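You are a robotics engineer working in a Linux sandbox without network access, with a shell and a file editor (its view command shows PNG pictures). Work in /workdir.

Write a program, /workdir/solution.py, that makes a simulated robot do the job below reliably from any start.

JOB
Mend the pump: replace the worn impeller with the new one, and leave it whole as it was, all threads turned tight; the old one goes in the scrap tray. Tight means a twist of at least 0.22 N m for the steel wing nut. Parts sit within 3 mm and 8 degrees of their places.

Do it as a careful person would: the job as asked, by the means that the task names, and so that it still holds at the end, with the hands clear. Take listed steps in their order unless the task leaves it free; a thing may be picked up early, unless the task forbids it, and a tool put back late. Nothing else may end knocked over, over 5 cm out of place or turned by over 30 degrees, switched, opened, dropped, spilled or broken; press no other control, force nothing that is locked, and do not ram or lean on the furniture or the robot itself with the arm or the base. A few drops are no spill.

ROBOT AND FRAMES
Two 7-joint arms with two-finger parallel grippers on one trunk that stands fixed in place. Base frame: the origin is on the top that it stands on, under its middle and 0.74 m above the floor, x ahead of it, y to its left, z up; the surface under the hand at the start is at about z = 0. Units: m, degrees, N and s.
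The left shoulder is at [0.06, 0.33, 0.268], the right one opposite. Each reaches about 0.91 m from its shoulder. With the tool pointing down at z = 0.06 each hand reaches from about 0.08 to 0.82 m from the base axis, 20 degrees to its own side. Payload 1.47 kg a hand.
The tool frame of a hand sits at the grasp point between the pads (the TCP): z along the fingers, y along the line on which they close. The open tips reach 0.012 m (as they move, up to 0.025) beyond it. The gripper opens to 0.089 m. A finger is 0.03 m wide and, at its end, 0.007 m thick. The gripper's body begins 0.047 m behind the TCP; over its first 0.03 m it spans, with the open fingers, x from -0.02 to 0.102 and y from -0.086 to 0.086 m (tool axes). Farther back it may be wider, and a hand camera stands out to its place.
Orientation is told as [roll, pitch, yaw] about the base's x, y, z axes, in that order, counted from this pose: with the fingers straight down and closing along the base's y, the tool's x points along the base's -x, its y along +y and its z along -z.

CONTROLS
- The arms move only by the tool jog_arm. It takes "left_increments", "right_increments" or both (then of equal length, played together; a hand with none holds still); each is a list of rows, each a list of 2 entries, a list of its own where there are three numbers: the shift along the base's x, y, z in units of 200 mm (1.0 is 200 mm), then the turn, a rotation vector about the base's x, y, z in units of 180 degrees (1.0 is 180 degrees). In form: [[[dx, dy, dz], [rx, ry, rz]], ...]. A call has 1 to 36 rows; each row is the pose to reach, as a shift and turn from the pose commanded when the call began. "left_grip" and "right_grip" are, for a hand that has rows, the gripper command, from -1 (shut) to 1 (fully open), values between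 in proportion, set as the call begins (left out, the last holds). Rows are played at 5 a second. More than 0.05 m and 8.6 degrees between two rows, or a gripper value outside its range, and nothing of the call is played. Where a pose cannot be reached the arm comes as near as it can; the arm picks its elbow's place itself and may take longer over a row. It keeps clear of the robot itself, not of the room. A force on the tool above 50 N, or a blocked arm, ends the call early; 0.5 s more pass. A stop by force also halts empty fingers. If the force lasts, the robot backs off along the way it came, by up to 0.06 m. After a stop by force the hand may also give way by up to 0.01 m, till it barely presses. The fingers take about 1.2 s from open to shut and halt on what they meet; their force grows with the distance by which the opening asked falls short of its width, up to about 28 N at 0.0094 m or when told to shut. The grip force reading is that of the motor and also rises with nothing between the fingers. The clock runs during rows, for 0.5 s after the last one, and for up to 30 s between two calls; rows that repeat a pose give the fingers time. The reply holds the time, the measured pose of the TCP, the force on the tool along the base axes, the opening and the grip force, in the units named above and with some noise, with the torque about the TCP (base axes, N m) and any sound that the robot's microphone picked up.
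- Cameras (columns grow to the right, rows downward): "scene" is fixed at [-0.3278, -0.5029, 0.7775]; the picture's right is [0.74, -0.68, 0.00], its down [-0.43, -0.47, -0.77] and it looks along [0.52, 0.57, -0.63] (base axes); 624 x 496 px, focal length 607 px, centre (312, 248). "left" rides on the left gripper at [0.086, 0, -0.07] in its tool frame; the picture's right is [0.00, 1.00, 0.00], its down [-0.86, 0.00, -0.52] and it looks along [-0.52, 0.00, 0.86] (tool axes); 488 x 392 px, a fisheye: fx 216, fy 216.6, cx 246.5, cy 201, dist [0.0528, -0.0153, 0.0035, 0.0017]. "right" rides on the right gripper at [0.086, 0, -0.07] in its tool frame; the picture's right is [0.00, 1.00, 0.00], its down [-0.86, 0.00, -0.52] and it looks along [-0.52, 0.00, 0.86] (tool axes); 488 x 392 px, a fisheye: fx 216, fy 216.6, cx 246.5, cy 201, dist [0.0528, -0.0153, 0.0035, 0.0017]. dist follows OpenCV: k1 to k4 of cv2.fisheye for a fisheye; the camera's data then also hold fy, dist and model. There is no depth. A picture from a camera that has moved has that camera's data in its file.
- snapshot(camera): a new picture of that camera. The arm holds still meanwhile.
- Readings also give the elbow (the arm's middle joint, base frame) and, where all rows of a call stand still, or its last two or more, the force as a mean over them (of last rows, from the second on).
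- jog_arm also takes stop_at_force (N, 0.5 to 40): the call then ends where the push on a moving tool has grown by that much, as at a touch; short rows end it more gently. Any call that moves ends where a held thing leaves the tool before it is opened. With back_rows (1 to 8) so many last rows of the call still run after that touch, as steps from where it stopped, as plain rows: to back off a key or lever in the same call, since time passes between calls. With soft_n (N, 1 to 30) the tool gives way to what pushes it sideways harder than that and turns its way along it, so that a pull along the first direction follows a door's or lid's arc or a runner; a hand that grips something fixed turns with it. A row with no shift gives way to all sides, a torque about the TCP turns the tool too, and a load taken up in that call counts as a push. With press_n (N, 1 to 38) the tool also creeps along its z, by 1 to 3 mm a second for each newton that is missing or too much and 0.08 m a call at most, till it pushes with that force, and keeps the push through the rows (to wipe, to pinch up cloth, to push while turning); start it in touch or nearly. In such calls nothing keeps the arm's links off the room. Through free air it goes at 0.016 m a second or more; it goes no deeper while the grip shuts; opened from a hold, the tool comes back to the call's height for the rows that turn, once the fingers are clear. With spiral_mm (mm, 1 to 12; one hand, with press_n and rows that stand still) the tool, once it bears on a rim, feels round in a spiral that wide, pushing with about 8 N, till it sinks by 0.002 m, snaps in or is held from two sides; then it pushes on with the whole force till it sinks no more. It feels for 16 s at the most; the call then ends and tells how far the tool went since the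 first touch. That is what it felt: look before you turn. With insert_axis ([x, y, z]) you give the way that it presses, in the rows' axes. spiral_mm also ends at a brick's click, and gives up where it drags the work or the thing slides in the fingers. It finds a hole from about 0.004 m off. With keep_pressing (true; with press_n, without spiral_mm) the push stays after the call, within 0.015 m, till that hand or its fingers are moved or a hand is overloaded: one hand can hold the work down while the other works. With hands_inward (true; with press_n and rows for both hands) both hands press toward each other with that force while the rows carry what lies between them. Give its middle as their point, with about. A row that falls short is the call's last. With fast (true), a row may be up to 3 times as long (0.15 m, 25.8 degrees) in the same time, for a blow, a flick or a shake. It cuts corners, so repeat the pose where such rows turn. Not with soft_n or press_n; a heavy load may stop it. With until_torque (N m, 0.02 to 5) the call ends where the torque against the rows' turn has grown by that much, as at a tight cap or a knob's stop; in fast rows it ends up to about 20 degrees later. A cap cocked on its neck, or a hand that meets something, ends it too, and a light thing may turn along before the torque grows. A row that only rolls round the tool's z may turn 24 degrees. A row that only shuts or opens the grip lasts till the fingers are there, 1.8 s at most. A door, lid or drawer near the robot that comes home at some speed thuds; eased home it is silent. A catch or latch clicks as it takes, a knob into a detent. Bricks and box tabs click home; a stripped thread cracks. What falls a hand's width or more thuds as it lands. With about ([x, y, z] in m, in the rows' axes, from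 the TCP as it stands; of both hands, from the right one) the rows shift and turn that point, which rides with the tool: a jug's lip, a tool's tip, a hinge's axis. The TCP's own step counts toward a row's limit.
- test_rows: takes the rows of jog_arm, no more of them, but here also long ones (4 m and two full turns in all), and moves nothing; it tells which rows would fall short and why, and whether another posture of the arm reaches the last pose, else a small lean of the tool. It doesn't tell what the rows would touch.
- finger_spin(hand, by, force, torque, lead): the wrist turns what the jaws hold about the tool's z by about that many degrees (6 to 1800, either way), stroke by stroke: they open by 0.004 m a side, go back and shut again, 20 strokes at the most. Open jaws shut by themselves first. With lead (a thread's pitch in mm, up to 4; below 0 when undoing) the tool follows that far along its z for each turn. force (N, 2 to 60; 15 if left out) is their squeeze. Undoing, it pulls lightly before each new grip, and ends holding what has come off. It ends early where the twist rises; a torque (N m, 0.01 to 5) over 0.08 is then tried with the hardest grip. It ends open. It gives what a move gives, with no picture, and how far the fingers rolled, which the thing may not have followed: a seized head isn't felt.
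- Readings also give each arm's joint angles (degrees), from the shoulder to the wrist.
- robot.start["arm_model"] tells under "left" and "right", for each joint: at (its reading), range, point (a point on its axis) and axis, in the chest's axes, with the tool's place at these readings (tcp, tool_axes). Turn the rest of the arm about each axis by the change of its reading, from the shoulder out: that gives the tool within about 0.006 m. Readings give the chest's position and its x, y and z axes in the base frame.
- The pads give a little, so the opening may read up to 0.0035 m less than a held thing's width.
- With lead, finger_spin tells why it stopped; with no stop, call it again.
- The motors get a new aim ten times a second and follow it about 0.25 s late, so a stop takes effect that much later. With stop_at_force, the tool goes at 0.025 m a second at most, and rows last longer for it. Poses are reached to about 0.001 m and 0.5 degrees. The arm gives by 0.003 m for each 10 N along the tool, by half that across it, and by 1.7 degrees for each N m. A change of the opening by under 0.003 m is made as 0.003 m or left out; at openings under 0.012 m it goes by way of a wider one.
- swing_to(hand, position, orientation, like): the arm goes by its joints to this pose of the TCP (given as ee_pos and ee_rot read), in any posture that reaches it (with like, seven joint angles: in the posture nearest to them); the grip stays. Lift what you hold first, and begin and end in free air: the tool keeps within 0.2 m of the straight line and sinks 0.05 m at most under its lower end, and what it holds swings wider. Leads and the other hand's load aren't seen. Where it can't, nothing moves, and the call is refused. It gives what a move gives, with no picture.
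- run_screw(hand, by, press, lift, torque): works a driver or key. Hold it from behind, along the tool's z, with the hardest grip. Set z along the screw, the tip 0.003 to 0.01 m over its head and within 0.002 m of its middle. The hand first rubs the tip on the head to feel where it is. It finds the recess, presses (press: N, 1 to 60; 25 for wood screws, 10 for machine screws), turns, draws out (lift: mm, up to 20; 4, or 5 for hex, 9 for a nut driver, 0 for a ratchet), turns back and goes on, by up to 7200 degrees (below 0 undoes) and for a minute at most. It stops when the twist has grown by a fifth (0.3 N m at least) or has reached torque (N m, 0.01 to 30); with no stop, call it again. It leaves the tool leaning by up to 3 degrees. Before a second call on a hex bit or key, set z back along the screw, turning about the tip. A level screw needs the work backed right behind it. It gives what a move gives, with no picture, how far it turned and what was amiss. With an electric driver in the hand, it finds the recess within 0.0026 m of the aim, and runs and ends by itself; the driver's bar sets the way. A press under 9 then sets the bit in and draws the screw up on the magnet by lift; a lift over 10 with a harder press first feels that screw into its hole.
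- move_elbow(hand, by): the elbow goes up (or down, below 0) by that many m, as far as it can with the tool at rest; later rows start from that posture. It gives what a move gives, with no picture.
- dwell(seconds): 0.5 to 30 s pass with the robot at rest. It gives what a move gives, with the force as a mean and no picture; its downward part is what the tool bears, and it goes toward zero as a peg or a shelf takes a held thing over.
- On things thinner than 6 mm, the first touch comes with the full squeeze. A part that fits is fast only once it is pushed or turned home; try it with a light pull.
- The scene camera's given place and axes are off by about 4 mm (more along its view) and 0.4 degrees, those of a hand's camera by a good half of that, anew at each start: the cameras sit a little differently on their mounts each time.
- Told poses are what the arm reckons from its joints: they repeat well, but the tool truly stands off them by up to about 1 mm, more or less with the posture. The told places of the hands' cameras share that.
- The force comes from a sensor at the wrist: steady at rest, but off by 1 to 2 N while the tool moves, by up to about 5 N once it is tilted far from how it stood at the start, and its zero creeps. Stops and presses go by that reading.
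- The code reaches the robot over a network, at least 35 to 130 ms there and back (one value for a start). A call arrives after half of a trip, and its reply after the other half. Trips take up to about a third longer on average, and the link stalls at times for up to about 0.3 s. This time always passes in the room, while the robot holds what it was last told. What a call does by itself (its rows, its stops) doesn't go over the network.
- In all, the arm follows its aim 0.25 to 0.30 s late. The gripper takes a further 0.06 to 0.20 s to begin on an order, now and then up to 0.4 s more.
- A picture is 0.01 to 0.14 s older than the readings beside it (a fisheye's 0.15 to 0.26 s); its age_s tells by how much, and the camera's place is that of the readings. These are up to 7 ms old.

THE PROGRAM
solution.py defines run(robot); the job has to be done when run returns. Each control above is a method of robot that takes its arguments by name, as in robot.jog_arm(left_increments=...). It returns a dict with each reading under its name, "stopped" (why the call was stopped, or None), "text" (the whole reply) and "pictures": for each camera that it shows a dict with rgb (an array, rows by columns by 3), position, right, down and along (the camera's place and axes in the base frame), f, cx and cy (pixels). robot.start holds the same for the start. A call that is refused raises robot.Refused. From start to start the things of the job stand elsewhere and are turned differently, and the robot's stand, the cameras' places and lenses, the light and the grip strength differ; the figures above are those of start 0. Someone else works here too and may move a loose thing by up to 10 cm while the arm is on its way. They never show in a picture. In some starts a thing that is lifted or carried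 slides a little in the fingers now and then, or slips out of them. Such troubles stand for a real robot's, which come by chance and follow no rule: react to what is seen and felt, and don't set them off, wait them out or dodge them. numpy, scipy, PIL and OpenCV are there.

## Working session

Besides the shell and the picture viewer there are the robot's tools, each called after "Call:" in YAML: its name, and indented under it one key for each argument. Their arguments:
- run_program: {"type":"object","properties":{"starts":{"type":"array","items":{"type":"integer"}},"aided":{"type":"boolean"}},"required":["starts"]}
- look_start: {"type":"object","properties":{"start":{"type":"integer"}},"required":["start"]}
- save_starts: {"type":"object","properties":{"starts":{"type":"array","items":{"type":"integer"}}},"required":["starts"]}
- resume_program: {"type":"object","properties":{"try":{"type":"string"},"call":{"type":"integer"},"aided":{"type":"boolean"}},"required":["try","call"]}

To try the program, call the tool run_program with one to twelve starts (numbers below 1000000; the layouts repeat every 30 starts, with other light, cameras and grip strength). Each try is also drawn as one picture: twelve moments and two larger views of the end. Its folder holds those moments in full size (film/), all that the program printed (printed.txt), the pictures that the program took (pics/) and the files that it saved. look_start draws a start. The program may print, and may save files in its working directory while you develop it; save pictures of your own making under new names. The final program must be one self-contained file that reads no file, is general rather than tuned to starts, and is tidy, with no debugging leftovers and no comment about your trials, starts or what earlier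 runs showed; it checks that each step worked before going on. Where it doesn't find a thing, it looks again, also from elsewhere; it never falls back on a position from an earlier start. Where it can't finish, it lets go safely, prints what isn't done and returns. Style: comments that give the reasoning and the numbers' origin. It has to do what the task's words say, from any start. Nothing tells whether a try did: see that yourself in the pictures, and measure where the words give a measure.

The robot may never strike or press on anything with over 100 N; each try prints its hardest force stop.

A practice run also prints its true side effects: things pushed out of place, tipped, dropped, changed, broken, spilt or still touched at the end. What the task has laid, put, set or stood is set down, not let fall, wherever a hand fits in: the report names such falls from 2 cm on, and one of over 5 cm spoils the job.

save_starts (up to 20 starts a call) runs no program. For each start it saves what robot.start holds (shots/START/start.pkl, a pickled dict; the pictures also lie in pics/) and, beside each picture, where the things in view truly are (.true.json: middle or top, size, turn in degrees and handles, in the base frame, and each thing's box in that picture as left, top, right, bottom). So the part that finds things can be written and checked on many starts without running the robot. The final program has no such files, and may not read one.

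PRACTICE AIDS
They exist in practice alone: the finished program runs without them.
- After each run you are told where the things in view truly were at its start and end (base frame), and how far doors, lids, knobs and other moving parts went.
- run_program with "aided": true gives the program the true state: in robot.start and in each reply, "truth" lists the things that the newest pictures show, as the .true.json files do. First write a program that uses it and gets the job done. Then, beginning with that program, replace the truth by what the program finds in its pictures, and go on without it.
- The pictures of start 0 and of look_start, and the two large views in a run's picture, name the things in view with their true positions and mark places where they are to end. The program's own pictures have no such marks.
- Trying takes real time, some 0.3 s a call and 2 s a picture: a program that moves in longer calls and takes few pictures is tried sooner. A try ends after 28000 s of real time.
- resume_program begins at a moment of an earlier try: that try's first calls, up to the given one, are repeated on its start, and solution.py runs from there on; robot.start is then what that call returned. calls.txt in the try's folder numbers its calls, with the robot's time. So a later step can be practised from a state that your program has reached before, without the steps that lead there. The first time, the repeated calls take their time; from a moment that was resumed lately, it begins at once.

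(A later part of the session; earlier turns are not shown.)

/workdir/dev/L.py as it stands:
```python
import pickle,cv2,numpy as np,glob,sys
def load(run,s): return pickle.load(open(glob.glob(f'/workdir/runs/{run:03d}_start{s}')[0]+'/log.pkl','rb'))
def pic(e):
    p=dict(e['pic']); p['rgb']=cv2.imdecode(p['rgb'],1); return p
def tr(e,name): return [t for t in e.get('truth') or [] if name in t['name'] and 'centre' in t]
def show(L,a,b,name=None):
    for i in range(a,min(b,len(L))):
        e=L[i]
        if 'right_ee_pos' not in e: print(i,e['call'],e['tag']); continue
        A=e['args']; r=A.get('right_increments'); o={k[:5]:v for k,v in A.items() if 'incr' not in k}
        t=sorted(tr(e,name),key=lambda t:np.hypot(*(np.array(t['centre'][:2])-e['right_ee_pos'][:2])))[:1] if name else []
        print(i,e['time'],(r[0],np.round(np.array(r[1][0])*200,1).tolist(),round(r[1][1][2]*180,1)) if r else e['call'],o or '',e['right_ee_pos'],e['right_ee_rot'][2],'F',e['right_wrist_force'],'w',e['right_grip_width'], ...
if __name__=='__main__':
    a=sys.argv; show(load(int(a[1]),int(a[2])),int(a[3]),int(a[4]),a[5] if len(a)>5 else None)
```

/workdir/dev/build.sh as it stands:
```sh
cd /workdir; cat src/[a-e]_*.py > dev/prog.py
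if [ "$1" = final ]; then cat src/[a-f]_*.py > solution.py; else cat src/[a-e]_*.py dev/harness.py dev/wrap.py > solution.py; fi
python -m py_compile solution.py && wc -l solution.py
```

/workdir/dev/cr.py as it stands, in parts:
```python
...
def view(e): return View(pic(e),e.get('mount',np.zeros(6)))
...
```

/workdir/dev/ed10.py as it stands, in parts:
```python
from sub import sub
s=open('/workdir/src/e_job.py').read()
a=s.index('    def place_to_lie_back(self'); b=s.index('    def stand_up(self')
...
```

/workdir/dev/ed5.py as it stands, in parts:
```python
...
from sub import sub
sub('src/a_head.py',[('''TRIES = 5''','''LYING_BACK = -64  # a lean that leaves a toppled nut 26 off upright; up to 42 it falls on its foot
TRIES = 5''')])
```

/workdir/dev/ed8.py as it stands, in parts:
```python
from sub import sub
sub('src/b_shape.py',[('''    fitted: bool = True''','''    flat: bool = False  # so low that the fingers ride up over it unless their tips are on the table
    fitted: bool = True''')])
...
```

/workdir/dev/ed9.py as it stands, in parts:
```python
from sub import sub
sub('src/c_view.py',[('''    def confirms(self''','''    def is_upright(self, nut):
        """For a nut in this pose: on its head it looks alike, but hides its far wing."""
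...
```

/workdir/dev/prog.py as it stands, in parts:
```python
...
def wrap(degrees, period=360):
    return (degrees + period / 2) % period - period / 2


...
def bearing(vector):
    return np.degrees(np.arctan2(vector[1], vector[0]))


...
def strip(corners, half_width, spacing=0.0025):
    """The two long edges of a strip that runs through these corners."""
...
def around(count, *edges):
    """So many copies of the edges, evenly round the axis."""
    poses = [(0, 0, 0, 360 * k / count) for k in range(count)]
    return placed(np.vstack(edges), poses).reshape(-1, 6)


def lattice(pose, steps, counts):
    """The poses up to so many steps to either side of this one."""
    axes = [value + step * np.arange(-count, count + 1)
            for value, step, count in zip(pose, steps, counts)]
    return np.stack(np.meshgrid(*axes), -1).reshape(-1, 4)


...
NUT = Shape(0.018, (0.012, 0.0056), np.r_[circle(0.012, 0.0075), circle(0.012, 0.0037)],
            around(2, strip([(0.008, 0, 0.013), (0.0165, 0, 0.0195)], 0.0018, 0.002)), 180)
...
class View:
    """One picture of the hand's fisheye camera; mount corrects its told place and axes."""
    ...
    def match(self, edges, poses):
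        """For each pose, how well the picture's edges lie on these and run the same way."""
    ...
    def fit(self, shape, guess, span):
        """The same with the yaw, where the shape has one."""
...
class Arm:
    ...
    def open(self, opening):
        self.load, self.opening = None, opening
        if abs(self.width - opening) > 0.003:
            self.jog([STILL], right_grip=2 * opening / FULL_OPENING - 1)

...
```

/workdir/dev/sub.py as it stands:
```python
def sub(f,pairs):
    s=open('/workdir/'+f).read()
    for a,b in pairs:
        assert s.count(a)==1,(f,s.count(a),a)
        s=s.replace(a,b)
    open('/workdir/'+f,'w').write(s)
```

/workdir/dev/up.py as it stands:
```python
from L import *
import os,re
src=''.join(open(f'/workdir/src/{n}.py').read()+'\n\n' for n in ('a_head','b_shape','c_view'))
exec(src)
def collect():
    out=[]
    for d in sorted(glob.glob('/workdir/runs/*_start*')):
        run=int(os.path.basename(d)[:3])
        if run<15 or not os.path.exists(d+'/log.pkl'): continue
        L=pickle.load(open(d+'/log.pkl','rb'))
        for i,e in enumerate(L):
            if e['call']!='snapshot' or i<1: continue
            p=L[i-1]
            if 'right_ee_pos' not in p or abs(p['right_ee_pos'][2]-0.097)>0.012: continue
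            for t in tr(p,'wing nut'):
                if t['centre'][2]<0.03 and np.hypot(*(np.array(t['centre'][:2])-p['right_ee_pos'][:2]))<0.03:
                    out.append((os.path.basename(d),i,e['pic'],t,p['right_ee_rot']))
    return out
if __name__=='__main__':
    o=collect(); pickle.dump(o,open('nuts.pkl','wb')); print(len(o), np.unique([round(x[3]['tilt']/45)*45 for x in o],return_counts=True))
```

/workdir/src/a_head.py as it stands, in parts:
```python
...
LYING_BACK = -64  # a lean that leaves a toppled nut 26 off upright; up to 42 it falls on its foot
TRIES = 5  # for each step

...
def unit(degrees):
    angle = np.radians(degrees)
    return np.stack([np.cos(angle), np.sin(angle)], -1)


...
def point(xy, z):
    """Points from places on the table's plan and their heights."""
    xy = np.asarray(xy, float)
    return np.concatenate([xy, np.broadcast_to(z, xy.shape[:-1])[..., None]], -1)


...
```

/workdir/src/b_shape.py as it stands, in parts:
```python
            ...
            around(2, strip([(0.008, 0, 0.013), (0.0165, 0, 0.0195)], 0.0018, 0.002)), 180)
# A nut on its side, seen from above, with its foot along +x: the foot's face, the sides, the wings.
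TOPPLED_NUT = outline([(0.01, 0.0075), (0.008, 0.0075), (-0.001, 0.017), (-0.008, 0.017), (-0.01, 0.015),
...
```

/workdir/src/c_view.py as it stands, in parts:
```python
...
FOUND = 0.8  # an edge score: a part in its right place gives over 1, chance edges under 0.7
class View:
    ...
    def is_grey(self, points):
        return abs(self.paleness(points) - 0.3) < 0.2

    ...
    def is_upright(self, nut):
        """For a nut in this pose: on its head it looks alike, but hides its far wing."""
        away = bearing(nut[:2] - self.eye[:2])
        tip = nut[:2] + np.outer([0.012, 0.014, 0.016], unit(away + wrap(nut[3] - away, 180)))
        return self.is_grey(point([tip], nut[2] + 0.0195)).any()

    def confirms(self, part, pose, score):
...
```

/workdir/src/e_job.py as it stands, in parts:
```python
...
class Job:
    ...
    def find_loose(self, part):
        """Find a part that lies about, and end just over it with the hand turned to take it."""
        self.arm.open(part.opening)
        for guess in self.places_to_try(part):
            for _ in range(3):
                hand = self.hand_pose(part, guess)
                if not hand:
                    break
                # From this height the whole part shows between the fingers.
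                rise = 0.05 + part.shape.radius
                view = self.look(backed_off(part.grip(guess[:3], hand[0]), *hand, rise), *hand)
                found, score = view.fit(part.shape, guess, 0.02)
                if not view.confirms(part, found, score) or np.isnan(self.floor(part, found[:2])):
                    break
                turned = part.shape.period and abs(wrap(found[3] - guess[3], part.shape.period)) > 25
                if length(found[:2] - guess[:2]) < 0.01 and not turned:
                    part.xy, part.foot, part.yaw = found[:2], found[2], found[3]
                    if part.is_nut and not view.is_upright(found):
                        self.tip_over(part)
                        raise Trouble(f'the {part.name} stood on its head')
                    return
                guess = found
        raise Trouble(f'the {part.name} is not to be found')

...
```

View /workdir/pics/a.png

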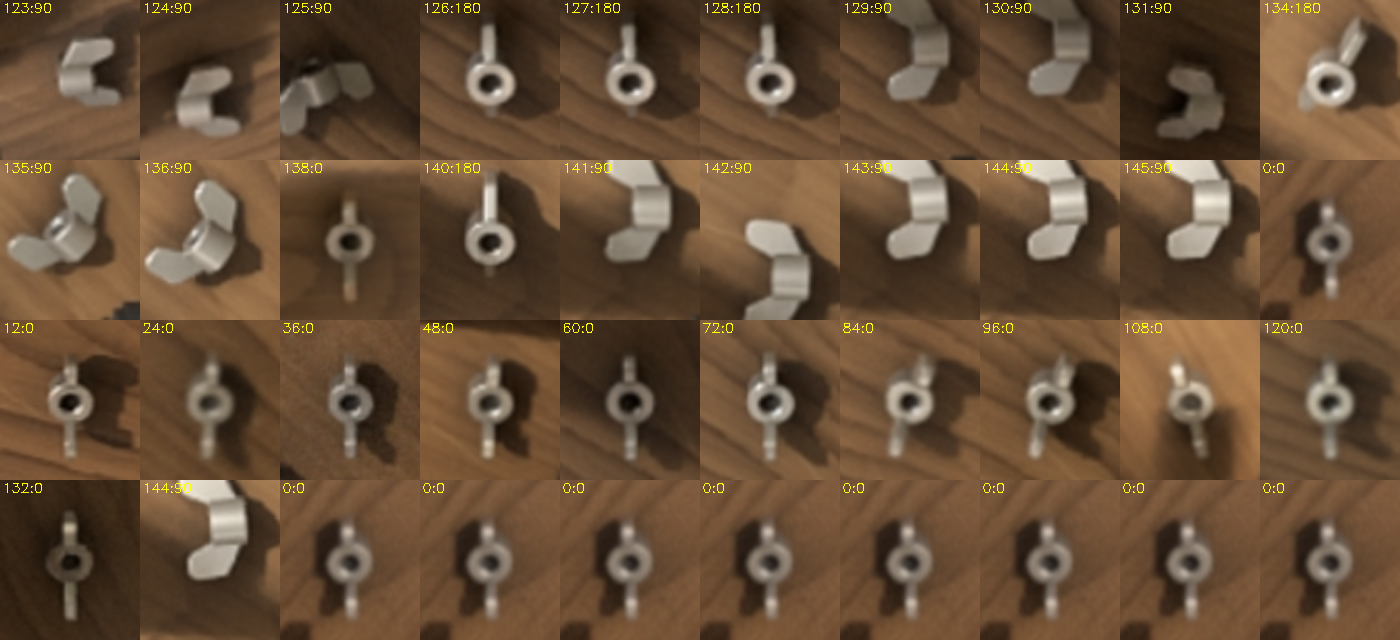

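```bash
cd /workdir/dev; cat > up3.py <<'E'
from up import *
o=pickle.load(open('nuts.pkl','rb'))
H=around(2, strip([(0.008, 0, 0.0105), (0.0165, 0, 0.0005)], 0.0018, 0.002))
R=[]
for name,i,p,t,rot in o:
    p=dict(p); p['rgb']=cv2.imdecode(p['rgb'],1)
    v=View(p,np.zeros(6))
    pose,score=v.fit(NUT,np.r_[t['centre'][:2],0,0],0.02)
    turns=lattice(pose,(0,0,0,2),(0,0,0,45))
    a,b=v.match(NUT.marks,turns).max(),v.match(H,turns).max()
    # the far wing's tip only
    away = bearing(pose[:2] - v.eye[:2]); fy=away + wrap(pose[3] - away, 180)
    far=v.match(strip([(0.0115, 0, 0.0157), (0.0165, 0, 0.0195)], 0.0018, 0.001),lattice((*pose[:3],fy),(0,0,0,2),(0,0,0,3))).max()
    R.append((round(t['tilt']/90)*90,score,a,b,a-b,far,abs(wrap(pose[3]-away,180))))
R=np.array(R); np.set_printoptions(precision=2,suppress=True,linewidth=150)
for k in (0,90,180):
    s=R[R[:,0]==k]; print(k,len(s)); print(np.percentile(s[:,1:],[0,5,50,100],axis=0))
E
python up3.py
```

```text
0 128
[[ 1.28  0.78  0.03  0.41  1.21  0.01]
 [ 1.37  1.01  0.19  0.65  1.54  0.32]
 [ 1.79  1.92  0.52  1.33  2.06  2.35]
 [ 2.17  2.44  1.56  1.84  2.7  46.49]]
90 13
[[ 0.49  0.18  0.35 -0.54 -0.14  3.21]
 [ 0.5   0.2   0.39 -0.46 -0.08  3.33]
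 [ 0.74  0.52  0.5   0.01  0.12 36.89]
 [ 0.81  0.78  0.77  0.33  1.9  89.43]]
180 5
[[ 1.1   0.52  0.52  0.   -0.21  0.84]
 [ 1.19  0.61  0.52  0.07 -0.2   0.85]
 [ 1.52  0.99  0.62  0.43 -0.17  1.33]
 [ 1.54  1.16  0.73  0.46  0.   22.96]]
```

```bash
cd /workdir/dev; python - <<'E'
from sub import sub
sub('src/b_shape.py',[("""# A nut on its side, seen""","""WING_TIP = strip([(0.0115, 0, 0.0157), (0.0165, 0, 0.0195)], 0.0018, 0.001)
# A nut on its side, seen""")])
sub('src/c_view.py',[("""        tip = nut[:2] + np.outer([0.012, 0.014, 0.016], unit(away + wrap(nut[3] - away, 180)))
        return self.is_grey(point([tip], nut[2] + 0.0195)).any()
""","""        poses = lattice((*nut[:3], away + wrap(nut[3] - away, 180)), (0, 0, 0, 2), (0, 0, 0, 3))
        return self.match(WING_TIP, poses).max() > 0.75 * FOUND
""")])
sub('src/e_job.py',[("""                found, score = view.fit(part.shape, guess, 0.02)
""","""                found, score = view.fit(part.shape, guess, 0.02)
                if part.is_nut:
                    score -= 0.2  # what the curved sides of a toppled one add to chance
""")])
sub('src/a_head.py',[("TRIES = 5 ","TRIES = 6 ")])
E
sh build.sh; cat harness.py wrap.py | head -90
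```

```text
1374 solution.py
import pickle, time, traceback
class Logged:
    def __init__(s, robot):
        s._r = robot; s.start = robot.start; s.Refused = robot.Refused; s.log = []; s.tag = ''; s.t0 = time.time()
        s.truth = robot.start.get('truth'); s.time = 0
    def note(s, *a):
        print('%d/%.0fs/%.0f' % (len(s.log), s.time, time.time() - s.t0), *a, flush=True)
    def save(s):
        pickle.dump(s.log, open('log.pkl', 'wb'))
    def __getattr__(s, name):
        def call(**k):
            o = getattr(s._r, name)(**k)
            e = {a: b for a, b in o.items() if a not in ('pictures', 'text') and not a.startswith(('left', 'chest'))}
            e['text'] = [l for l in o['text'].split('\n') if not l.startswith(('left_', 'right_', 'time', 'chest', 'left joints allow', 'right joints allow', 'stops so far'))]
            e['call'] = name; e['tag'] = s.tag
            e['args'] = {a: (b if 'increments' not in a else (len(b), b[-1])) for a, b in k.items()}
            if name == 'snapshot':
                p = dict(o['pictures'][k['camera']]); p['rgb'] = cv2.imencode('.png', p['rgb'])[1]; e['pic'] = p
            if o.get('truth') is not None:
                s.truth = o['truth']; e['truth'] = [t for t in o['truth'] if 'mailer' not in t['name']]
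            s.time = o.get('time', s.time)
            s.log.append(e)
            return o
        return call
def dump_state(J):
    S = {k: getattr(J, k) for k in ('mount', 'tray', 'pump', 'studs')}
    S['parts'] = {p.name: {k: getattr(p, k) for k in ('fitted', 'turns', 'xy', 'foot', 'yaw', 'home_yaw', 'spot', 'hand_yaw', 'lean')} for p in J.nuts + J.stack + [getattr(J, 'gasket', J.motor)]}
    S['table'] = J.table and (J.table.bare.astype(np.float16), J.table.tall.astype(np.float16), J.table.pump)
    S['todo'] = [s[0] for s in getattr(J, 'todo', [])]; S['opening'] = J.arm.opening
    return pickle.loads(pickle.dumps(S))
def load_state(J, S):
    for k in ('mount', 'tray', 'pump', 'studs'): setattr(J, k, S[k])
    for p in J.nuts + J.stack + [J.gasket]:
        for k, v in S['parts'].get(p.name, {}).items(): setattr(p, k, v)
    J.table = Table.__new__(Table); J.table.bare, J.table.tall = (a.astype(float) for a in S['table'][:2]); J.table.pump = S['table'][2]
    J.arm.opening = S['opening']
def run(robot):
    L = Logged(robot); J = Job(L); lines = []; states = {}
    import builtins
    def say(*a):
        lines.append('%d/%.0fs ' % (len(L.log), L.time) + ' '.join(map(str, a)))
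    def pr(*a):
        say(*a); builtins.print(lines[-1][:110], flush=True)
    globals()['print'] = pr
    old = View.confirms
    def confirms(v, part, pose, score):
        ok = old(v, part, pose, score)
        for e in L.log[::-1]:
            if 'pic' in e:
                e.setdefault('fits', []).append((part.name, pose.copy(), float(score), bool(ok))); e['mount'] = J.mount.copy(); break
        say('  see', part.name, np.round(pose, 4).tolist(), round(float(score), 2), ok)
        return ok
    View.confirms = confirms
    oldp = J.persist
    def persist(step, part):
        L.tag = J.todo[0][0] if J.todo else 'test'; say(L.tag, None if J.pump is None else np.round(J.pump, 4).tolist(), round(J.studs, 2))
        states[len(L.log)] = dump_state(J)
        r = oldp(step, part)
        open('steps.txt', 'w').write('\n'.join(lines))
        return r
    J.persist = persist
    try:
        if 'experiment' in globals(): experiment(J, L)
        else: J.mend()
    except Exception:
        pr(traceback.format_exc()[-600:]); builtins.print(traceback.format_exc()[-500:])
    open('steps.txt', 'w').write('\n'.join(lines)); L.save(); pickle.dump(states, open('states.pkl', 'wb'))
```

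```bash
cd /workdir/runs; ls -d 01[6-9]* 020* | tr '\n' ' '
```

```text
016_start0 017_start0 018_start0 018_start1 018_start10 018_start11 018_start2 018_start3 018_start4 018_start5 018_start6 018_start7 018_start8 018_start9 019_start11 019_start12 019_start13 019_start14 019_start16 019_start19 019_start20 019_start22 019_start26 019_start28 019_start7 019_start9 020_start1 020_start15 020_start17 020_start18 020_start2 020_start21 020_start23 020_start24 020_start25 020_start27 020_start29 020_start3 
```

Call:
run_program:
  starts: [15,18,27,29,1,25,34,35,36,38,40,30]
  aided: true

```text
start 15: the program ran to its end; ended at 1414 s after 886 calls; force stops 0; side effects: none; picture: runs/032_start15/film.png
truly, at the start (base frame, m): pump gasket middle [0.175, 0.05, 0.101], turned -90.0 degrees; new impeller middle [0.108, -0.153, 0.013], turned -16.0 degrees; pump housing middle [0.184, 0.042, 0.129], turned -90.0 degrees; pump strainer middle [0.175, 0.05, 0.164], turned -90.0 degrees; steel wing nut middle [0.237, 0.05, 0.177], turned -90.0 degrees; steel wing nut middle [0.144, 0.104, 0.177], turned -90.0 degrees; steel wing nut middle [0.144, -0.004, 0.177], turned -90.0 degrees; scrap tray top [0.276, -0.145, 0.004], turned 55.0 degrees; scrap tray middle [0.276, -0.145, 0.014], turned -125.0 degrees; pump leaflet middle [0.451, 0.199, 0.133], turned -95.0 degrees; pump motor middle [0.175, 0.05, 0.088], turned -90.0 degrees
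truly, at the end (base frame, m): pump gasket middle [0.175, 0.051, 0.101], turned -90.0 degrees; new impeller middle [0.175, 0.051, 0.125], turned -30.0 degrees; pump housing middle [0.184, 0.043, 0.129], turned -90.0 degrees; pump strainer middle [0.175, 0.051, 0.164], turned -90.0 degrees; steel wing nut middle [0.237, 0.051, 0.176], turned -139.0 degrees; steel wing nut middle [0.144, 0.104, 0.176], turned -129.0 degrees; steel wing nut middle [0.144, -0.003, 0.176], turned -110.0 degrees; worn impeller middle [0.277, -0.155, 0.017], turned -90.0 degrees; scrap tray top [0.276, -0.145, 0.004], turned 55.0 degrees; slide box middle [0.28, -0.46, 0.01], turned -94.0 degrees; scrap tray middle [0.276, -0.145, 0.014], turned -125.0 degrees; pump leaflet middle [0.451, 0.199, 0.133], turned -95.0 degrees
truly, parts that move: green mailer left lid wing turns from 90 (shut) to 0 (open) degrees: 0 at the start, 0 to 0 on the way, 0 at the end; green mailer left back ear turns from 90 (shut) to 0 (open) degrees: 0 at the start, 0 to 0 on the way, 0 at the end; green mailer left inner wall turns from 90 (shut) to 0 (open) degrees: -0 at the start, -0 to -0 on the way, -0 at the end; green mailer tuck flap turns from 90 (shut) to 0 (open) degrees: -0 at the start, -0 to -0 on the way, -0 at the end; green mailer left wall top turns from 90 (shut) to 0 (open) degrees: -0 at the start, -0 to -0 on the way, -0 at the end; green mailer left outer wall turns from 90 (shut) to 0 (open) degrees: -0 at the start, -0 to -0 on the way, -0 at the end; green mailer lid turns from 90 (shut) to 0 (open) degrees: -0 at the start, -0 to -0 on the way, -0 at the end
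886/1414s The pump is mended.

start 18: the program ran to its end; ended at 1582 s after 1001 calls; force stops 0; side effects: none; picture: runs/032_start18/film.png
truly, at the start (base frame, m): pump gasket middle [0.175, 0.05, 0.101], turned -90.0 degrees; new impeller middle [0.032, -0.115, 0.013], turned 62.0 degrees; pump housing middle [0.184, 0.042, 0.129], turned -90.0 degrees; pump strainer middle [0.175, 0.05, 0.164], turned -90.0 degrees; steel wing nut middle [0.237, 0.05, 0.177], turned -90.0 degrees; steel wing nut middle [0.144, 0.104, 0.177], turned -90.0 degrees; steel wing nut middle [0.144, -0.004, 0.177], turned -90.0 degrees; scrap tray top [0.186, -0.135, 0.004], turned -160.0 degrees; pump leaflet middle [0.446, 0.073, 0.133], turned -91.0 degrees; pump motor middle [0.175, 0.05, 0.088], turned -90.0 degrees
truly, at the end (base frame, m): pump gasket middle [0.175, 0.051, 0.101], turned -90.0 degrees; new impeller middle [0.175, 0.05, 0.125], turned 89.0 degrees; pump housing middle [0.184, 0.043, 0.129], turned -90.0 degrees; pump strainer middle [0.175, 0.051, 0.164], turned -90.0 degrees; steel wing nut middle [0.237, 0.05, 0.177], turned -61.0 degrees; steel wing nut middle [0.144, 0.104, 0.177], turned -33.0 degrees; steel wing nut middle [0.144, -0.003, 0.177], turned -14.0 degrees; worn impeller middle [0.185, -0.136, 0.017], turned -88.0 degrees; scrap tray top [0.186, -0.135, 0.004], turned -160.0 degrees; slide box middle [0.28, -0.46, 0.01], turned -94.0 degrees; scrap tray middle [0.186, -0.135, 0.014], turned 20.0 degrees
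truly, parts that move: green mailer left lid wing turns from 90 (shut) to 0 (open) degrees: 0 at the start, 0 to 0 on the way, 0 at the end; green mailer left back ear turns from 90 (shut) to 0 (open) degrees: 0 at the start, 0 to 0 on the way, 0 at the end; green mailer left inner wall turns from 90 (shut) to 0 (open) degrees: -0 at the start, -0 to -0 on the way, -0 at the end; green mailer tuck flap turns from 90 (shut) to 0 (open) degrees: -0 at the start, -0 to -0 on the way, -0 at the end; green mailer left wall top turns from 90 (shut) to 0 (open) degrees: -0 at the start, -0 to -0 on the way, -0 at the end; green mailer lid turns from 90 (shut) to 0 (open) degrees: -0 at the start, -0 to -0 on the way, -0 at the end
480/763s Trouble: the wear ring slipped out of the fingers
502/792s Trouble: the wear ring slipped out of the fingers
976/1555s Trouble: the worn impeller is not to be found
1001/1582s The pump is mended.

start 27: the program ran to its end; ended at 1364 s after 870 calls; force stops 0; side effects: none; picture: runs/032_start27/film.png
truly, at the start (base frame, m): pump gasket middle [0.175, 0.05, 0.101], turned -90.0 degrees; new impeller middle [0.034, -0.195, 0.013], turned -133.0 degrees; pump housing middle [0.184, 0.042, 0.129], turned -90.0 degrees; pump strainer middle [0.175, 0.05, 0.164], turned -90.0 degrees; steel wing nut middle [0.237, 0.05, 0.177], turned -90.0 degrees; steel wing nut middle [0.144, 0.104, 0.177], turned -90.0 degrees; steel wing nut middle [0.144, -0.004, 0.177], turned -90.0 degrees; scrap tray top [0.184, -0.193, 0.004], turned 85.0 degrees; pump leaflet middle [0.47, 0.107, 0.133], turned -83.0 degrees; pump motor middle [0.175, 0.05, 0.088], turned -90.0 degrees
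truly, at the end (base frame, m): pump gasket middle [0.174, 0.051, 0.101], turned -91.0 degrees; new impeller middle [0.175, 0.051, 0.125], turned -151.0 degrees; pump housing middle [0.183, 0.043, 0.129], turned -91.0 degrees; pump strainer middle [0.175, 0.051, 0.164], turned -90.0 degrees; steel wing nut middle [0.237, 0.051, 0.177], turned -63.0 degrees; steel wing nut middle [0.144, 0.105, 0.177], turned -34.0 degrees; steel wing nut middle [0.144, -0.003, 0.177], turned -40.0 degrees; worn impeller middle [0.182, -0.196, 0.017], turned -91.0 degrees; scrap tray top [0.184, -0.193, 0.004], turned 85.0 degrees; slide box middle [0.28, -0.46, 0.01], turned -94.0 degrees; scrap tray middle [0.184, -0.193, 0.014], turned -95.0 degrees
truly, parts that move: green mailer left lid wing turns from 90 (shut) to 0 (open) degrees: 0 at the start, 0 to 0 on the way, 0 at the end; green mailer left back ear turns from 90 (shut) to 0 (open) degrees: 0 at the start, 0 to 0 on the way, 0 at the end; green mailer left inner wall turns from 90 (shut) to 0 (open) degrees: -0 at the start, -0 to -0 on the way, -0 at the end; green mailer left wall top turns from 90 (shut) to 0 (open) degrees: -0 at the start, -0 to -0 on the way, -0 at the end; green mailer tuck flap turns from 90 (shut) to 0 (open) degrees: -0 at the start, -0 to -0 on the way, -0 at the end; green mailer left outer wall turns from 90 (shut) to 0 (open) degrees: -0 at the start, -0 to -0 on the way, -0 at the end; green mailer lid turns from 90 (shut) to 0 (open) degrees: -0 at the start, -0 to -0 on the way, -0 at the end
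870/1364s The pump is mended.

start 29: the program ran to its end; ended at 1877 s after 1132 calls; force stops 0; side effects: none; picture: runs/032_start29/film.png
truly, at the start (base frame, m): pump gasket middle [0.175, 0.05, 0.101], turned -90.0 degrees; new impeller middle [0.093, -0.123, 0.013], turned 58.0 degrees; pump housing middle [0.184, 0.042, 0.129], turned -90.0 degrees; pump strainer middle [0.175, 0.05, 0.164], turned -90.0 degrees; steel wing nut middle [0.237, 0.05, 0.177], turned -90.0 degrees; steel wing nut middle [0.144, 0.104, 0.177], turned -90.0 degrees; steel wing nut middle [0.144, -0.004, 0.177], turned -90.0 degrees; scrap tray top [0.256, -0.146, 0.004], turned 37.0 degrees; pump leaflet middle [0.437, 0.217, 0.133], turned -97.0 degrees
truly, at the end (base frame, m): pump gasket middle [0.175, 0.05, 0.101], turned -77.0 degrees; new impeller middle [0.176, 0.05, 0.125], turned 30.0 degrees; pump housing middle [0.185, 0.042, 0.129], turned -91.0 degrees; pump strainer middle [0.175, 0.049, 0.164], turned -91.0 degrees; steel wing nut middle [0.237, 0.049, 0.176], turned 119.0 degrees; steel wing nut middle [0.145, 0.104, 0.176], turned 149.0 degrees; steel wing nut middle [0.144, -0.004, 0.176], turned 165.0 degrees; worn impeller middle [0.258, -0.149, 0.017], turned -90.0 degrees; scrap tray top [0.256, -0.146, 0.004], turned 37.0 degrees; slide box middle [0.28, -0.46, 0.01], turned -94.0 degrees; scrap tray middle [0.256, -0.146, 0.014], turned -143.0 degrees; pump leaflet middle [0.437, 0.217, 0.133], turned -97.0 degrees
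truly, parts that move: green mailer left lid wing turns from 90 (shut) to 0 (open) degrees: 0 at the start, 0 to 0 on the way, 0 at the end; green mailer left inner wall turns from 90 (shut) to 0 (open) degrees: -0 at the start, -0 to -0 on the way, -0 at the end; green mailer left back ear turns from 90 (shut) to 0 (open) degrees: 0 at the start, 0 to 0 on the way, 0 at the end; green mailer left wall top turns from 90 (shut) to 0 (open) degrees: -0 at the start, -0 to -0 on the way, -0 at the end; green mailer tuck flap turns from 90 (shut) to 0 (open) degrees: -0 at the start, -0 to -0 on the way, -0 at the end; green mailer left outer wall turns from 90 (shut) to 0 (open) degrees: -0 at the start, -0 to -0 on the way, -0 at the end
1132/1877s The pump is mended.

start 1: the program ran to its end; ended at 1442 s after 903 calls; force stops 0; side effects: none; picture: runs/032_start1/film.png
truly, at the start (base frame, m): pump gasket middle [0.175, 0.05, 0.101], turned -90.0 degrees; new impeller middle [0.112, -0.126, 0.013], turned 46.0 degrees; pump housing middle [0.184, 0.042, 0.129], turned -90.0 degrees; pump strainer middle [0.175, 0.05, 0.164], turned -90.0 degrees; steel wing nut middle [0.237, 0.05, 0.177], turned -90.0 degrees; steel wing nut middle [0.144, 0.104, 0.177], turned -90.0 degrees; steel wing nut middle [0.144, -0.004, 0.177], turned -90.0 degrees; scrap tray top [0.245, -0.156, 0.004], turned 86.0 degrees; pump leaflet middle [0.415, 0.165, 0.133], turned -98.0 degrees; pump motor middle [0.175, 0.05, 0.088], turned -90.0 degrees; scrap tray middle [0.245, -0.156, 0.014], turned -94.0 degrees
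truly, at the end (base frame, m): pump gasket middle [0.175, 0.05, 0.101], turned -90.0 degrees; new impeller middle [0.175, 0.051, 0.125], turned 29.0 degrees; pump housing middle [0.184, 0.042, 0.129], turned -90.0 degrees; pump strainer middle [0.175, 0.052, 0.164], turned -91.0 degrees; steel wing nut middle [0.237, 0.051, 0.177], turned -62.0 degrees; steel wing nut middle [0.144, 0.105, 0.177], turned -54.0 degrees; steel wing nut middle [0.144, -0.002, 0.177], turned -56.0 degrees; worn impeller middle [0.244, -0.158, 0.017], turned -95.0 degrees; scrap tray top [0.245, -0.156, 0.004], turned 86.0 degrees; slide box middle [0.28, -0.46, 0.01], turned -94.0 degrees; scrap tray middle [0.245, -0.156, 0.014], turned -94.0 degrees
truly, parts that move: green mailer left lid wing turns from 90 (shut) to 0 (open) degrees: 0 at the start, 0 to 0 on the way, 0 at the end; green mailer left back ear turns from 90 (shut) to 0 (open) degrees: 0 at the start, 0 to 0 on the way, 0 at the end; green mailer left inner wall turns from 90 (shut) to 0 (open) degrees: -0 at the start, -0 to -0 on the way, -0 at the end; green mailer left wall top turns from 90 (shut) to 0 (open) degrees: -0 at the start, -0 to -0 on the way, -0 at the end; green mailer tuck flap turns from 90 (shut) to 0 (open) degrees: -0 at the start, -0 to -0 on the way, -0 at the end; green mailer left outer wall turns from 90 (shut) to 0 (open) degrees: -0 at the start, -0 to -0 on the way, -0 at the end; green mailer lid turns from 90 (shut) to 0 (open) degrees: -0 at the start, -0 to -0 on the way, -0 at the end
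903/1442s The pump is mended.

start 25: the program ran to its end; ended at 1451 s after 986 calls; force stops 0; side effects: none; picture: runs/032_start25/film.png
truly, at the start (base frame, m): pump gasket middle [0.175, 0.05, 0.101], turned -90.0 degrees; new impeller middle [0.042, -0.161, 0.013], turned 28.0 degrees; pump housing middle [0.184, 0.042, 0.129], turned -90.0 degrees; pump strainer middle [0.175, 0.05, 0.164], turned -90.0 degrees; steel wing nut middle [0.237, 0.05, 0.177], turned -90.0 degrees; steel wing nut middle [0.144, 0.104, 0.177], turned -90.0 degrees; steel wing nut middle [0.144, -0.004, 0.177], turned -90.0 degrees; scrap tray top [0.301, -0.138, 0.004], turned 66.0 degrees; pump leaflet middle [0.509, 0.06, 0.133], turned -94.0 degrees; scrap tray middle [0.301, -0.138, 0.014], turned -114.0 degrees; pump motor middle [0.175, 0.05, 0.088], turned -90.0 degrees
truly, at the end (base frame, m): pump gasket middle [0.176, 0.051, 0.101], turned -90.0 degrees; new impeller middle [0.176, 0.05, 0.125], turned 28.0 degrees; pump housing middle [0.185, 0.043, 0.129], turned -90.0 degrees; pump strainer middle [0.176, 0.051, 0.164], turned -90.0 degrees; steel wing nut middle [0.238, 0.05, 0.176], turned -143.0 degrees; steel wing nut middle [0.144, 0.104, 0.176], turned 137.0 degrees; steel wing nut middle [0.145, -0.003, 0.176], turned -135.0 degrees; worn impeller middle [0.302, -0.139, 0.017], turned -90.0 degrees; scrap tray top [0.301, -0.138, 0.004], turned 66.0 degrees; slide box middle [0.28, -0.46, 0.01], turned -94.0 degrees; scrap tray middle [0.301, -0.138, 0.014], turned -114.0 degrees
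truly, parts that move: green mailer left lid wing turns from 90 (shut) to 0 (open) degrees: 0 at the start, 0 to 0 on the way, 0 at the end; green mailer left back ear turns from 90 (shut) to 0 (open) degrees: 0 at the start, 0 to 0 on the way, 0 at the end; green mailer left inner wall turns from 90 (shut) to 0 (open) degrees: -0 at the start, -0 to -0 on the way, -0 at the end; green mailer left wall top turns from 90 (shut) to 0 (open) degrees: -0 at the start, -0 to -0 on the way, -0 at the end; green mailer tuck flap turns from 90 (shut) to 0 (open) degrees: -0 at the start, -0 to -0 on the way, -0 at the end; green mailer left outer wall turns from 90 (shut) to 0 (open) degrees: -0 at the start, -0 to -0 on the way, -0 at the end; green mailer lid turns from 90 (shut) to 0 (open) degrees: -0 at the start, -0 to -0 on the way, -0 at the end
986/1451s The pump is mended.

start 34: the program ran to its end; ended at 885 s after 599 calls; force stops 0; side effects: none; picture: runs/032_start34/film.png
truly, at the start (base frame, m): pump gasket middle [0.175, 0.05, 0.101], turned -90.0 degrees; new impeller middle [0.086, -0.149, 0.013], turned 93.0 degrees; pump housing middle [0.184, 0.042, 0.129], turned -90.0 degrees; pump strainer middle [0.175, 0.05, 0.164], turned -90.0 degrees; steel wing nut middle [0.237, 0.05, 0.177], turned -90.0 degrees; steel wing nut middle [0.144, 0.104, 0.177], turned -90.0 degrees; steel wing nut middle [0.144, -0.004, 0.177], turned -90.0 degrees; scrap tray top [0.324, -0.181, 0.004], turned 82.0 degrees; pump leaflet middle [0.516, 0.079, 0.133], turned -91.0 degrees; pump motor middle [0.175, 0.05, 0.088], turned -90.0 degrees; scrap tray middle [0.324, -0.181, 0.014], turned -98.0 degrees
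truly, at the end (base frame, m): pump gasket middle [0.209, 0.23, 0.002], turned -90.0 degrees; new impeller middle [0.175, 0.05, 0.125], turned 91.0 degrees; pump housing middle [0.218, 0.222, 0.029], turned -90.0 degrees; wear ring middle [0.33, -0.039, 0.007], turned -89.0 degrees; pump strainer middle [0.471, -0.28, 0.025], turned -90.0 degrees; impeller cap middle [0.255, 0.083, 0.006], turned -76.0 degrees; steel wing nut middle [0.209, -0.131, 0.01], turned -98.0 degrees; steel wing nut middle [0.299, -0.32, 0.01], turned -145.0 degrees; steel wing nut middle [0.368, -0.369, 0.01], turned -166.0 degrees; worn impeller middle [0.325, -0.186, 0.017], turned -89.0 degrees; scrap tray top [0.324, -0.181, 0.004], turned 82.0 degrees; scrap tray middle [0.324, -0.181, 0.014], turned -98.0 degrees; slide box middle [0.28, -0.46, 0.01], turned -94.0 degrees
truly, parts that move: green mailer left inner wall turns from 90 (shut) to 0 (open) degrees: -0 at the start, -0 to -0 on the way, -0 at the end; green mailer left lid wing turns from 90 (shut) to 0 (open) degrees: 0 at the start, 0 to 0 on the way, 0 at the end; green mailer left back ear turns from 90 (shut) to 0 (open) degrees: 0 at the start, 0 to 0 on the way, 0 at the end; green mailer left outer wall turns from 90 (shut) to 0 (open) degrees: -0 at the start, -0 to -0 on the way, -0 at the end; green mailer lid turns from 90 (shut) to 0 (open) degrees: -0 at the start, -0 to -0 on the way, -0 at the end; green mailer left wall top turns from 90 (shut) to 0 (open) degrees: -0 at the start, -0 to -0 on the way, -0 at the end; green mailer tuck flap turns from 90 (shut) to 0 (open) degrees: -0 at the start, -0 to -0 on the way, -0 at the end
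426/651s Trouble: the fingers shut to 0.0 m, not on the impeller cap
459/695s Trouble: the fingers met something on their way to the impeller cap
509/763s Trouble: the fingers met something on their way to the impeller cap
538/802s Trouble: the fingers met something on their way to the impeller cap
567/841s Trouble: the fingers met something on their way to the impeller cap
596/880s Trouble: the fingers met something on their way to the impeller cap
599/885s Not done: put on the impeller cap; put on the housing; have the gasket under the housing; put on the

start 35: the program ran to its end; ended at 1509 s after 934 calls; force stops 0; side effects: none; picture: runs/032_start35/film.png
truly, at the start (base frame, m): pump gasket middle [0.175, 0.05, 0.101], turned -90.0 degrees; new impeller middle [0.09, -0.13, 0.013], turned -16.0 degrees; pump housing middle [0.184, 0.042, 0.129], turned -90.0 degrees; pump strainer middle [0.175, 0.05, 0.164], turned -90.0 degrees; steel wing nut middle [0.237, 0.05, 0.177], turned -90.0 degrees; steel wing nut middle [0.144, 0.104, 0.177], turned -90.0 degrees; steel wing nut middle [0.144, -0.004, 0.177], turned -90.0 degrees; scrap tray top [0.296, -0.148, 0.004], turned -76.0 degrees; pump leaflet middle [0.424, 0.188, 0.133], turned -104.0 degrees; scrap tray middle [0.296, -0.148, 0.014], turned 104.0 degrees; pump motor middle [0.175, 0.05, 0.088], turned -90.0 degrees
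truly, at the end (base frame, m): pump gasket middle [0.176, 0.05, 0.101], turned -87.0 degrees; new impeller middle [0.176, 0.049, 0.125], turned -31.0 degrees; pump housing middle [0.185, 0.041, 0.129], turned -91.0 degrees; pump strainer middle [0.177, 0.05, 0.164], turned -91.0 degrees; steel wing nut middle [0.238, 0.048, 0.177], turned -57.0 degrees; steel wing nut middle [0.146, 0.104, 0.177], turned -57.0 degrees; steel wing nut middle [0.143, -0.003, 0.177], turned -26.0 degrees; worn impeller middle [0.296, -0.15, 0.017], turned -90.0 degrees; scrap tray top [0.296, -0.148, 0.004], turned -76.0 degrees; slide box middle [0.28, -0.46, 0.01], turned -94.0 degrees; scrap tray middle [0.296, -0.148, 0.014], turned 104.0 degrees; pump leaflet middle [0.424, 0.188, 0.133], turned -104.0 degrees
truly, parts that move: green mailer left lid wing turns from 90 (shut) to 0 (open) degrees: 0 at the start, 0 to 0 on the way, 0 at the end; green mailer left inner wall turns from 90 (shut) to 0 (open) degrees: -0 at the start, -0 to -0 on the way, -0 at the end; green mailer left back ear turns from 90 (shut) to 0 (open) degrees: 0 at the start, 0 to 0 on the way, 0 at the end; green mailer left wall top turns from 90 (shut) to 0 (open) degrees: -0 at the start, -0 to -0 on the way, -0 at the end; green mailer tuck flap turns from 90 (shut) to 0 (open) degrees: -0 at the start, -0 to -0 on the way, -0 at the end; green mailer lid turns from 90 (shut) to 0 (open) degrees: -0 at the start, -0 to -0 on the way, -0 at the end; green mailer left outer wall turns from 90 (shut) to 0 (open) degrees: -0 at the start, -0 to -0 on the way, -0 at the end
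461/730s Trouble: the housing slipped out of the fingers
683/1091s Trouble: the fingers shut to 0.0 m, not on the third wing nut
934/1509s The pump is mended.

start 36: the program ran to its end; ended at 1480 s after 890 calls; force stops 0; side effects: none; picture: runs/032_start36/film.png
truly, at the start (base frame, m): pump gasket middle [0.175, 0.05, 0.101], turned -90.0 degrees; new impeller middle [0.075, -0.113, 0.013], turned -45.0 degrees; pump housing middle [0.184, 0.042, 0.129], turned -90.0 degrees; pump strainer middle [0.175, 0.05, 0.164], turned -90.0 degrees; steel wing nut middle [0.237, 0.05, 0.177], turned -90.0 degrees; steel wing nut middle [0.144, 0.104, 0.177], turned -90.0 degrees; steel wing nut middle [0.144, -0.004, 0.177], turned -90.0 degrees; scrap tray top [0.363, -0.147, 0.004], turned 102.0 degrees; pump leaflet middle [0.426, 0.208, 0.133], turned -97.0 degrees; scrap tray middle [0.363, -0.147, 0.014], turned -78.0 degrees
truly, at the end (base frame, m): pump gasket middle [0.174, 0.05, 0.101], turned -90.0 degrees; new impeller middle [0.175, 0.05, 0.125], turned -30.0 degrees; pump housing middle [0.184, 0.042, 0.129], turned -90.0 degrees; pump strainer middle [0.175, 0.05, 0.164], turned -89.0 degrees; steel wing nut middle [0.237, 0.05, 0.177], turned -59.0 degrees; steel wing nut middle [0.144, 0.104, 0.177], turned -34.0 degrees; steel wing nut middle [0.144, -0.004, 0.177], turned -30.0 degrees; worn impeller middle [0.363, -0.148, 0.017], turned -89.0 degrees; scrap tray top [0.363, -0.147, 0.004], turned 102.0 degrees; slide box middle [0.28, -0.46, 0.01], turned -94.0 degrees; scrap tray middle [0.363, -0.147, 0.014], turned -78.0 degrees; pump leaflet middle [0.426, 0.208, 0.133], turned -97.0 degrees
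truly, parts that move: green mailer left lid wing turns from 90 (shut) to 0 (open) degrees: 0 at the start, 0 to 0 on the way, 0 at the end; green mailer left inner wall turns from 90 (shut) to 0 (open) degrees: -0 at the start, -0 to -0 on the way, -0 at the end; green mailer left back ear turns from 90 (shut) to 0 (open) degrees: 0 at the start, 0 to 0 on the way, 0 at the end; green mailer left wall top turns from 90 (shut) to 0 (open) degrees: -0 at the start, -0 to -0 on the way, -0 at the end; green mailer left outer wall turns from 90 (shut) to 0 (open) degrees: -0 at the start, -0 to -0 on the way, -0 at the end
890/1480s The pump is mended.

start 38: the program ran to its end; ended at 1428 s after 893 calls; force stops 0; side effects: none; picture: runs/032_start38/film.png
truly, at the start (base frame, m): pump gasket middle [0.175, 0.05, 0.101], turned -90.0 degrees; new impeller middle [0.025, -0.128, 0.013], turned 94.0 degrees; pump housing middle [0.184, 0.042, 0.129], turned -90.0 degrees; pump strainer middle [0.175, 0.05, 0.164], turned -90.0 degrees; steel wing nut middle [0.237, 0.05, 0.177], turned -90.0 degrees; steel wing nut middle [0.144, 0.104, 0.177], turned -90.0 degrees; steel wing nut middle [0.144, -0.004, 0.177], turned -90.0 degrees; scrap tray top [0.201, -0.137, 0.004], turned 79.0 degrees; pump leaflet middle [0.445, 0.149, 0.133], turned -75.0 degrees; scrap tray middle [0.201, -0.137, 0.014], turned -101.0 degrees; pump motor middle [0.175, 0.05, 0.088], turned -90.0 degrees
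truly, at the end (base frame, m): pump gasket middle [0.176, 0.052, 0.101], turned -91.0 degrees; new impeller middle [0.176, 0.052, 0.125], turned 90.0 degrees; pump housing middle [0.185, 0.044, 0.129], turned -91.0 degrees; pump strainer middle [0.177, 0.053, 0.164], turned -90.0 degrees; steel wing nut middle [0.238, 0.051, 0.176], turned 173.0 degrees; steel wing nut middle [0.146, 0.106, 0.176], turned 139.0 degrees; steel wing nut middle [0.145, -0.002, 0.176], turned -126.0 degrees; worn impeller middle [0.198, -0.138, 0.017], turned -90.0 degrees; scrap tray top [0.201, -0.137, 0.004], turned 79.0 degrees; slide box middle [0.28, -0.46, 0.01], turned -94.0 degrees; scrap tray middle [0.201, -0.137, 0.014], turned -101.0 degrees
truly, parts that move: green mailer left lid wing turns from 90 (shut) to 0 (open) degrees: 0 at the start, 0 to 0 on the way, 0 at the end; green mailer left back ear turns from 90 (shut) to 0 (open) degrees: 0 at the start, 0 to 0 on the way, 0 at the end; green mailer left inner wall turns from 90 (shut) to 0 (open) degrees: -0 at the start, -0 to -0 on the way, -0 at the end; green mailer left wall top turns from 90 (shut) to 0 (open) degrees: -0 at the start, -0 to -0 on the way, -0 at the end; green mailer tuck flap turns from 90 (shut) to 0 (open) degrees: -0 at the start, -0 to -0 on the way, -0 at the end; green mailer left outer wall turns from 90 (shut) to 0 (open) degrees: -0 at the start, -0 to -0 on the way, -0 at the end
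893/1428s The pump is mended.

start 40: the program ran to its end; ended at 761 s after 542 calls; force stops 0; side effects: none; picture: runs/032_start40/film.png
truly, at the start (base frame, m): pump gasket middle [0.175, 0.05, 0.101], turned -90.0 degrees; new impeller middle [0.076, -0.209, 0.013], turned -55.0 degrees; pump housing middle [0.184, 0.042, 0.129], turned -90.0 degrees; pump strainer middle [0.175, 0.05, 0.164], turned -90.0 degrees; steel wing nut middle [0.237, 0.05, 0.177], turned -90.0 degrees; steel wing nut middle [0.144, 0.104, 0.177], turned -90.0 degrees; steel wing nut middle [0.144, -0.004, 0.177], turned -90.0 degrees; scrap tray top [0.235, -0.14, 0.004], turned -25.0 degrees; pump leaflet middle [0.43, 0.201, 0.133], turned -82.0 degrees; pump motor middle [0.175, 0.05, 0.088], turned -90.0 degrees; scrap tray middle [0.235, -0.14, 0.014], turned 155.0 degrees
truly, at the end (base frame, m): pump gasket middle [0.419, -0.16, 0.002], turned -90.0 degrees; shaft seal middle [0.175, 0.051, 0.109], turned -90.0 degrees; new impeller middle [0.076, -0.209, 0.013], turned -55.0 degrees; pump housing middle [0.428, -0.168, 0.029], turned -90.0 degrees; wear ring middle [0.31, -0.29, 0.007], turned -90.0 degrees; pump strainer middle [0.219, 0.209, 0.025], turned -90.0 degrees; impeller cap middle [0.469, -0.36, 0.006], turned -90.0 degrees; steel wing nut middle [0.41, -0.31, 0.01], turned -147.0 degrees; steel wing nut middle [0.361, -0.369, 0.01], turned -166.0 degrees; steel wing nut middle [0.5, -0.289, 0.01], turned -160.0 degrees; worn impeller middle [0.233, -0.142, 0.017], turned -90.0 degrees; scrap tray top [0.235, -0.14, 0.004], turned -25.0 degrees; slide box middle [0.28, -0.46, 0.01], turned -94.0 degrees; scrap tray middle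 [0.235, -0.14, 0.014], turned 155.0 degrees; pump leaflet middle [0.43, 0.201, 0.133], turned -82.0 degrees
truly, parts that move: green mailer left lid wing turns from 90 (shut) to 0 (open) degrees: 0 at the start, 0 to 0 on the way, 0 at the end; green mailer left inner wall turns from 90 (shut) to 0 (open) degrees: -0 at the start, -0 to -0 on the way, -0 at the end; green mailer left back ear turns from 90 (shut) to 0 (open) degrees: 0 at the start, 0 to 0 on the way, 0 at the end; green mailer left wall top turns from 90 (shut) to 0 (open) degrees: -0 at the start, -0 to -0 on the way, -0 at the end; green mailer tuck flap turns from 90 (shut) to 0 (open) degrees: -0 at the start, -0 to -0 on the way, -0 at the end; green mailer left outer wall turns from 90 (shut) to 0 (open) degrees: -0 at the start, -0 to -0 on the way, -0 at the end
404/643s Trouble: the fingers shut to 0.0 m, not on the new impeller
431/666s Trouble: the fingers shut to 0.0 m, not on the new impeller
458/689s Trouble: the fingers shut to 0.0 m, not on the new impeller
485/710s Trouble: the fingers shut to 0.0 m, not on the new impeller
512/732s Trouble: the fingers shut to 0.0 m, not on the new impeller
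539/755s Trouble: the fingers shut to 0.0 m, not on the new impeller
542/760s Not done: put on the new impeller; put on the impeller cap; put on the housing; have the gasket under

start 30: the program ran to its end; ended at 1506 s after 912 calls; force stops 0; side effects: none; picture: runs/032_start30/film.png
truly, at the start (base frame, m): pump gasket middle [0.175, 0.05, 0.101], turned -90.0 degrees; new impeller middle [0.053, -0.136, 0.013], turned 57.0 degrees; pump housing middle [0.184, 0.042, 0.129], turned -90.0 degrees; pump strainer middle [0.175, 0.05, 0.164], turned -90.0 degrees; steel wing nut middle [0.237, 0.05, 0.177], turned -90.0 degrees; steel wing nut middle [0.144, 0.104, 0.177], turned -90.0 degrees; steel wing nut middle [0.144, -0.004, 0.177], turned -90.0 degrees; scrap tray top [0.225, -0.113, 0.004], turned 84.0 degrees; pump leaflet middle [0.463, 0.07, 0.133], turned -92.0 degrees; pump motor middle [0.175, 0.05, 0.088], turned -90.0 degrees
truly, at the end (base frame, m): pump gasket middle [0.176, 0.051, 0.101], turned -90.0 degrees; new impeller middle [0.176, 0.051, 0.125], turned 29.0 degrees; pump housing middle [0.185, 0.043, 0.129], turned -90.0 degrees; pump strainer middle [0.176, 0.051, 0.164], turned -90.0 degrees; steel wing nut middle [0.238, 0.051, 0.177], turned -52.0 degrees; steel wing nut middle [0.144, 0.104, 0.177], turned -30.0 degrees; steel wing nut middle [0.145, -0.003, 0.177], turned -32.0 degrees; worn impeller middle [0.223, -0.115, 0.017], turned -90.0 degrees; scrap tray top [0.225, -0.113, 0.004], turned 84.0 degrees; slide box middle [0.28, -0.46, 0.01], turned -94.0 degrees; scrap tray middle [0.225, -0.113, 0.014], turned -96.0 degrees
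truly, parts that move: green mailer left lid wing turns from 90 (shut) to 0 (open) degrees: 0 at the start, 0 to 0 on the way, 0 at the end; green mailer left inner wall turns from 90 (shut) to 0 (open) degrees: -0 at the start, -0 to -0 on the way, -0 at the end; green mailer tuck flap turns from 90 (shut) to 0 (open) degrees: -0 at the start, -0 to -0 on the way, -0 at the end; green mailer lid turns from 90 (shut) to 0 (open) degrees: -0 at the start, -0 to -0 on the way, -0 at the end; green mailer left outer wall turns from 90 (shut) to 0 (open) degrees: -0 at the start, -0 to -0 on the way, -0 at the end; green mailer left back ear turns from 90 (shut) to 0 (open) degrees: 0 at the start, 0 to 0 on the way, 0 at the end; green mailer left wall top turns from 90 (shut) to 0 (open) degrees: -0 at the start, -0 to -0 on the way, -0 at the end; green mailer back wall turns from 90 (shut) to 0 (open) degrees: -0 at the start, -0 to -0 on the way, -0 at the end
540/866s Trouble: the first wing nut slipped out of the fingers
912/1506s The pump is mended.
```

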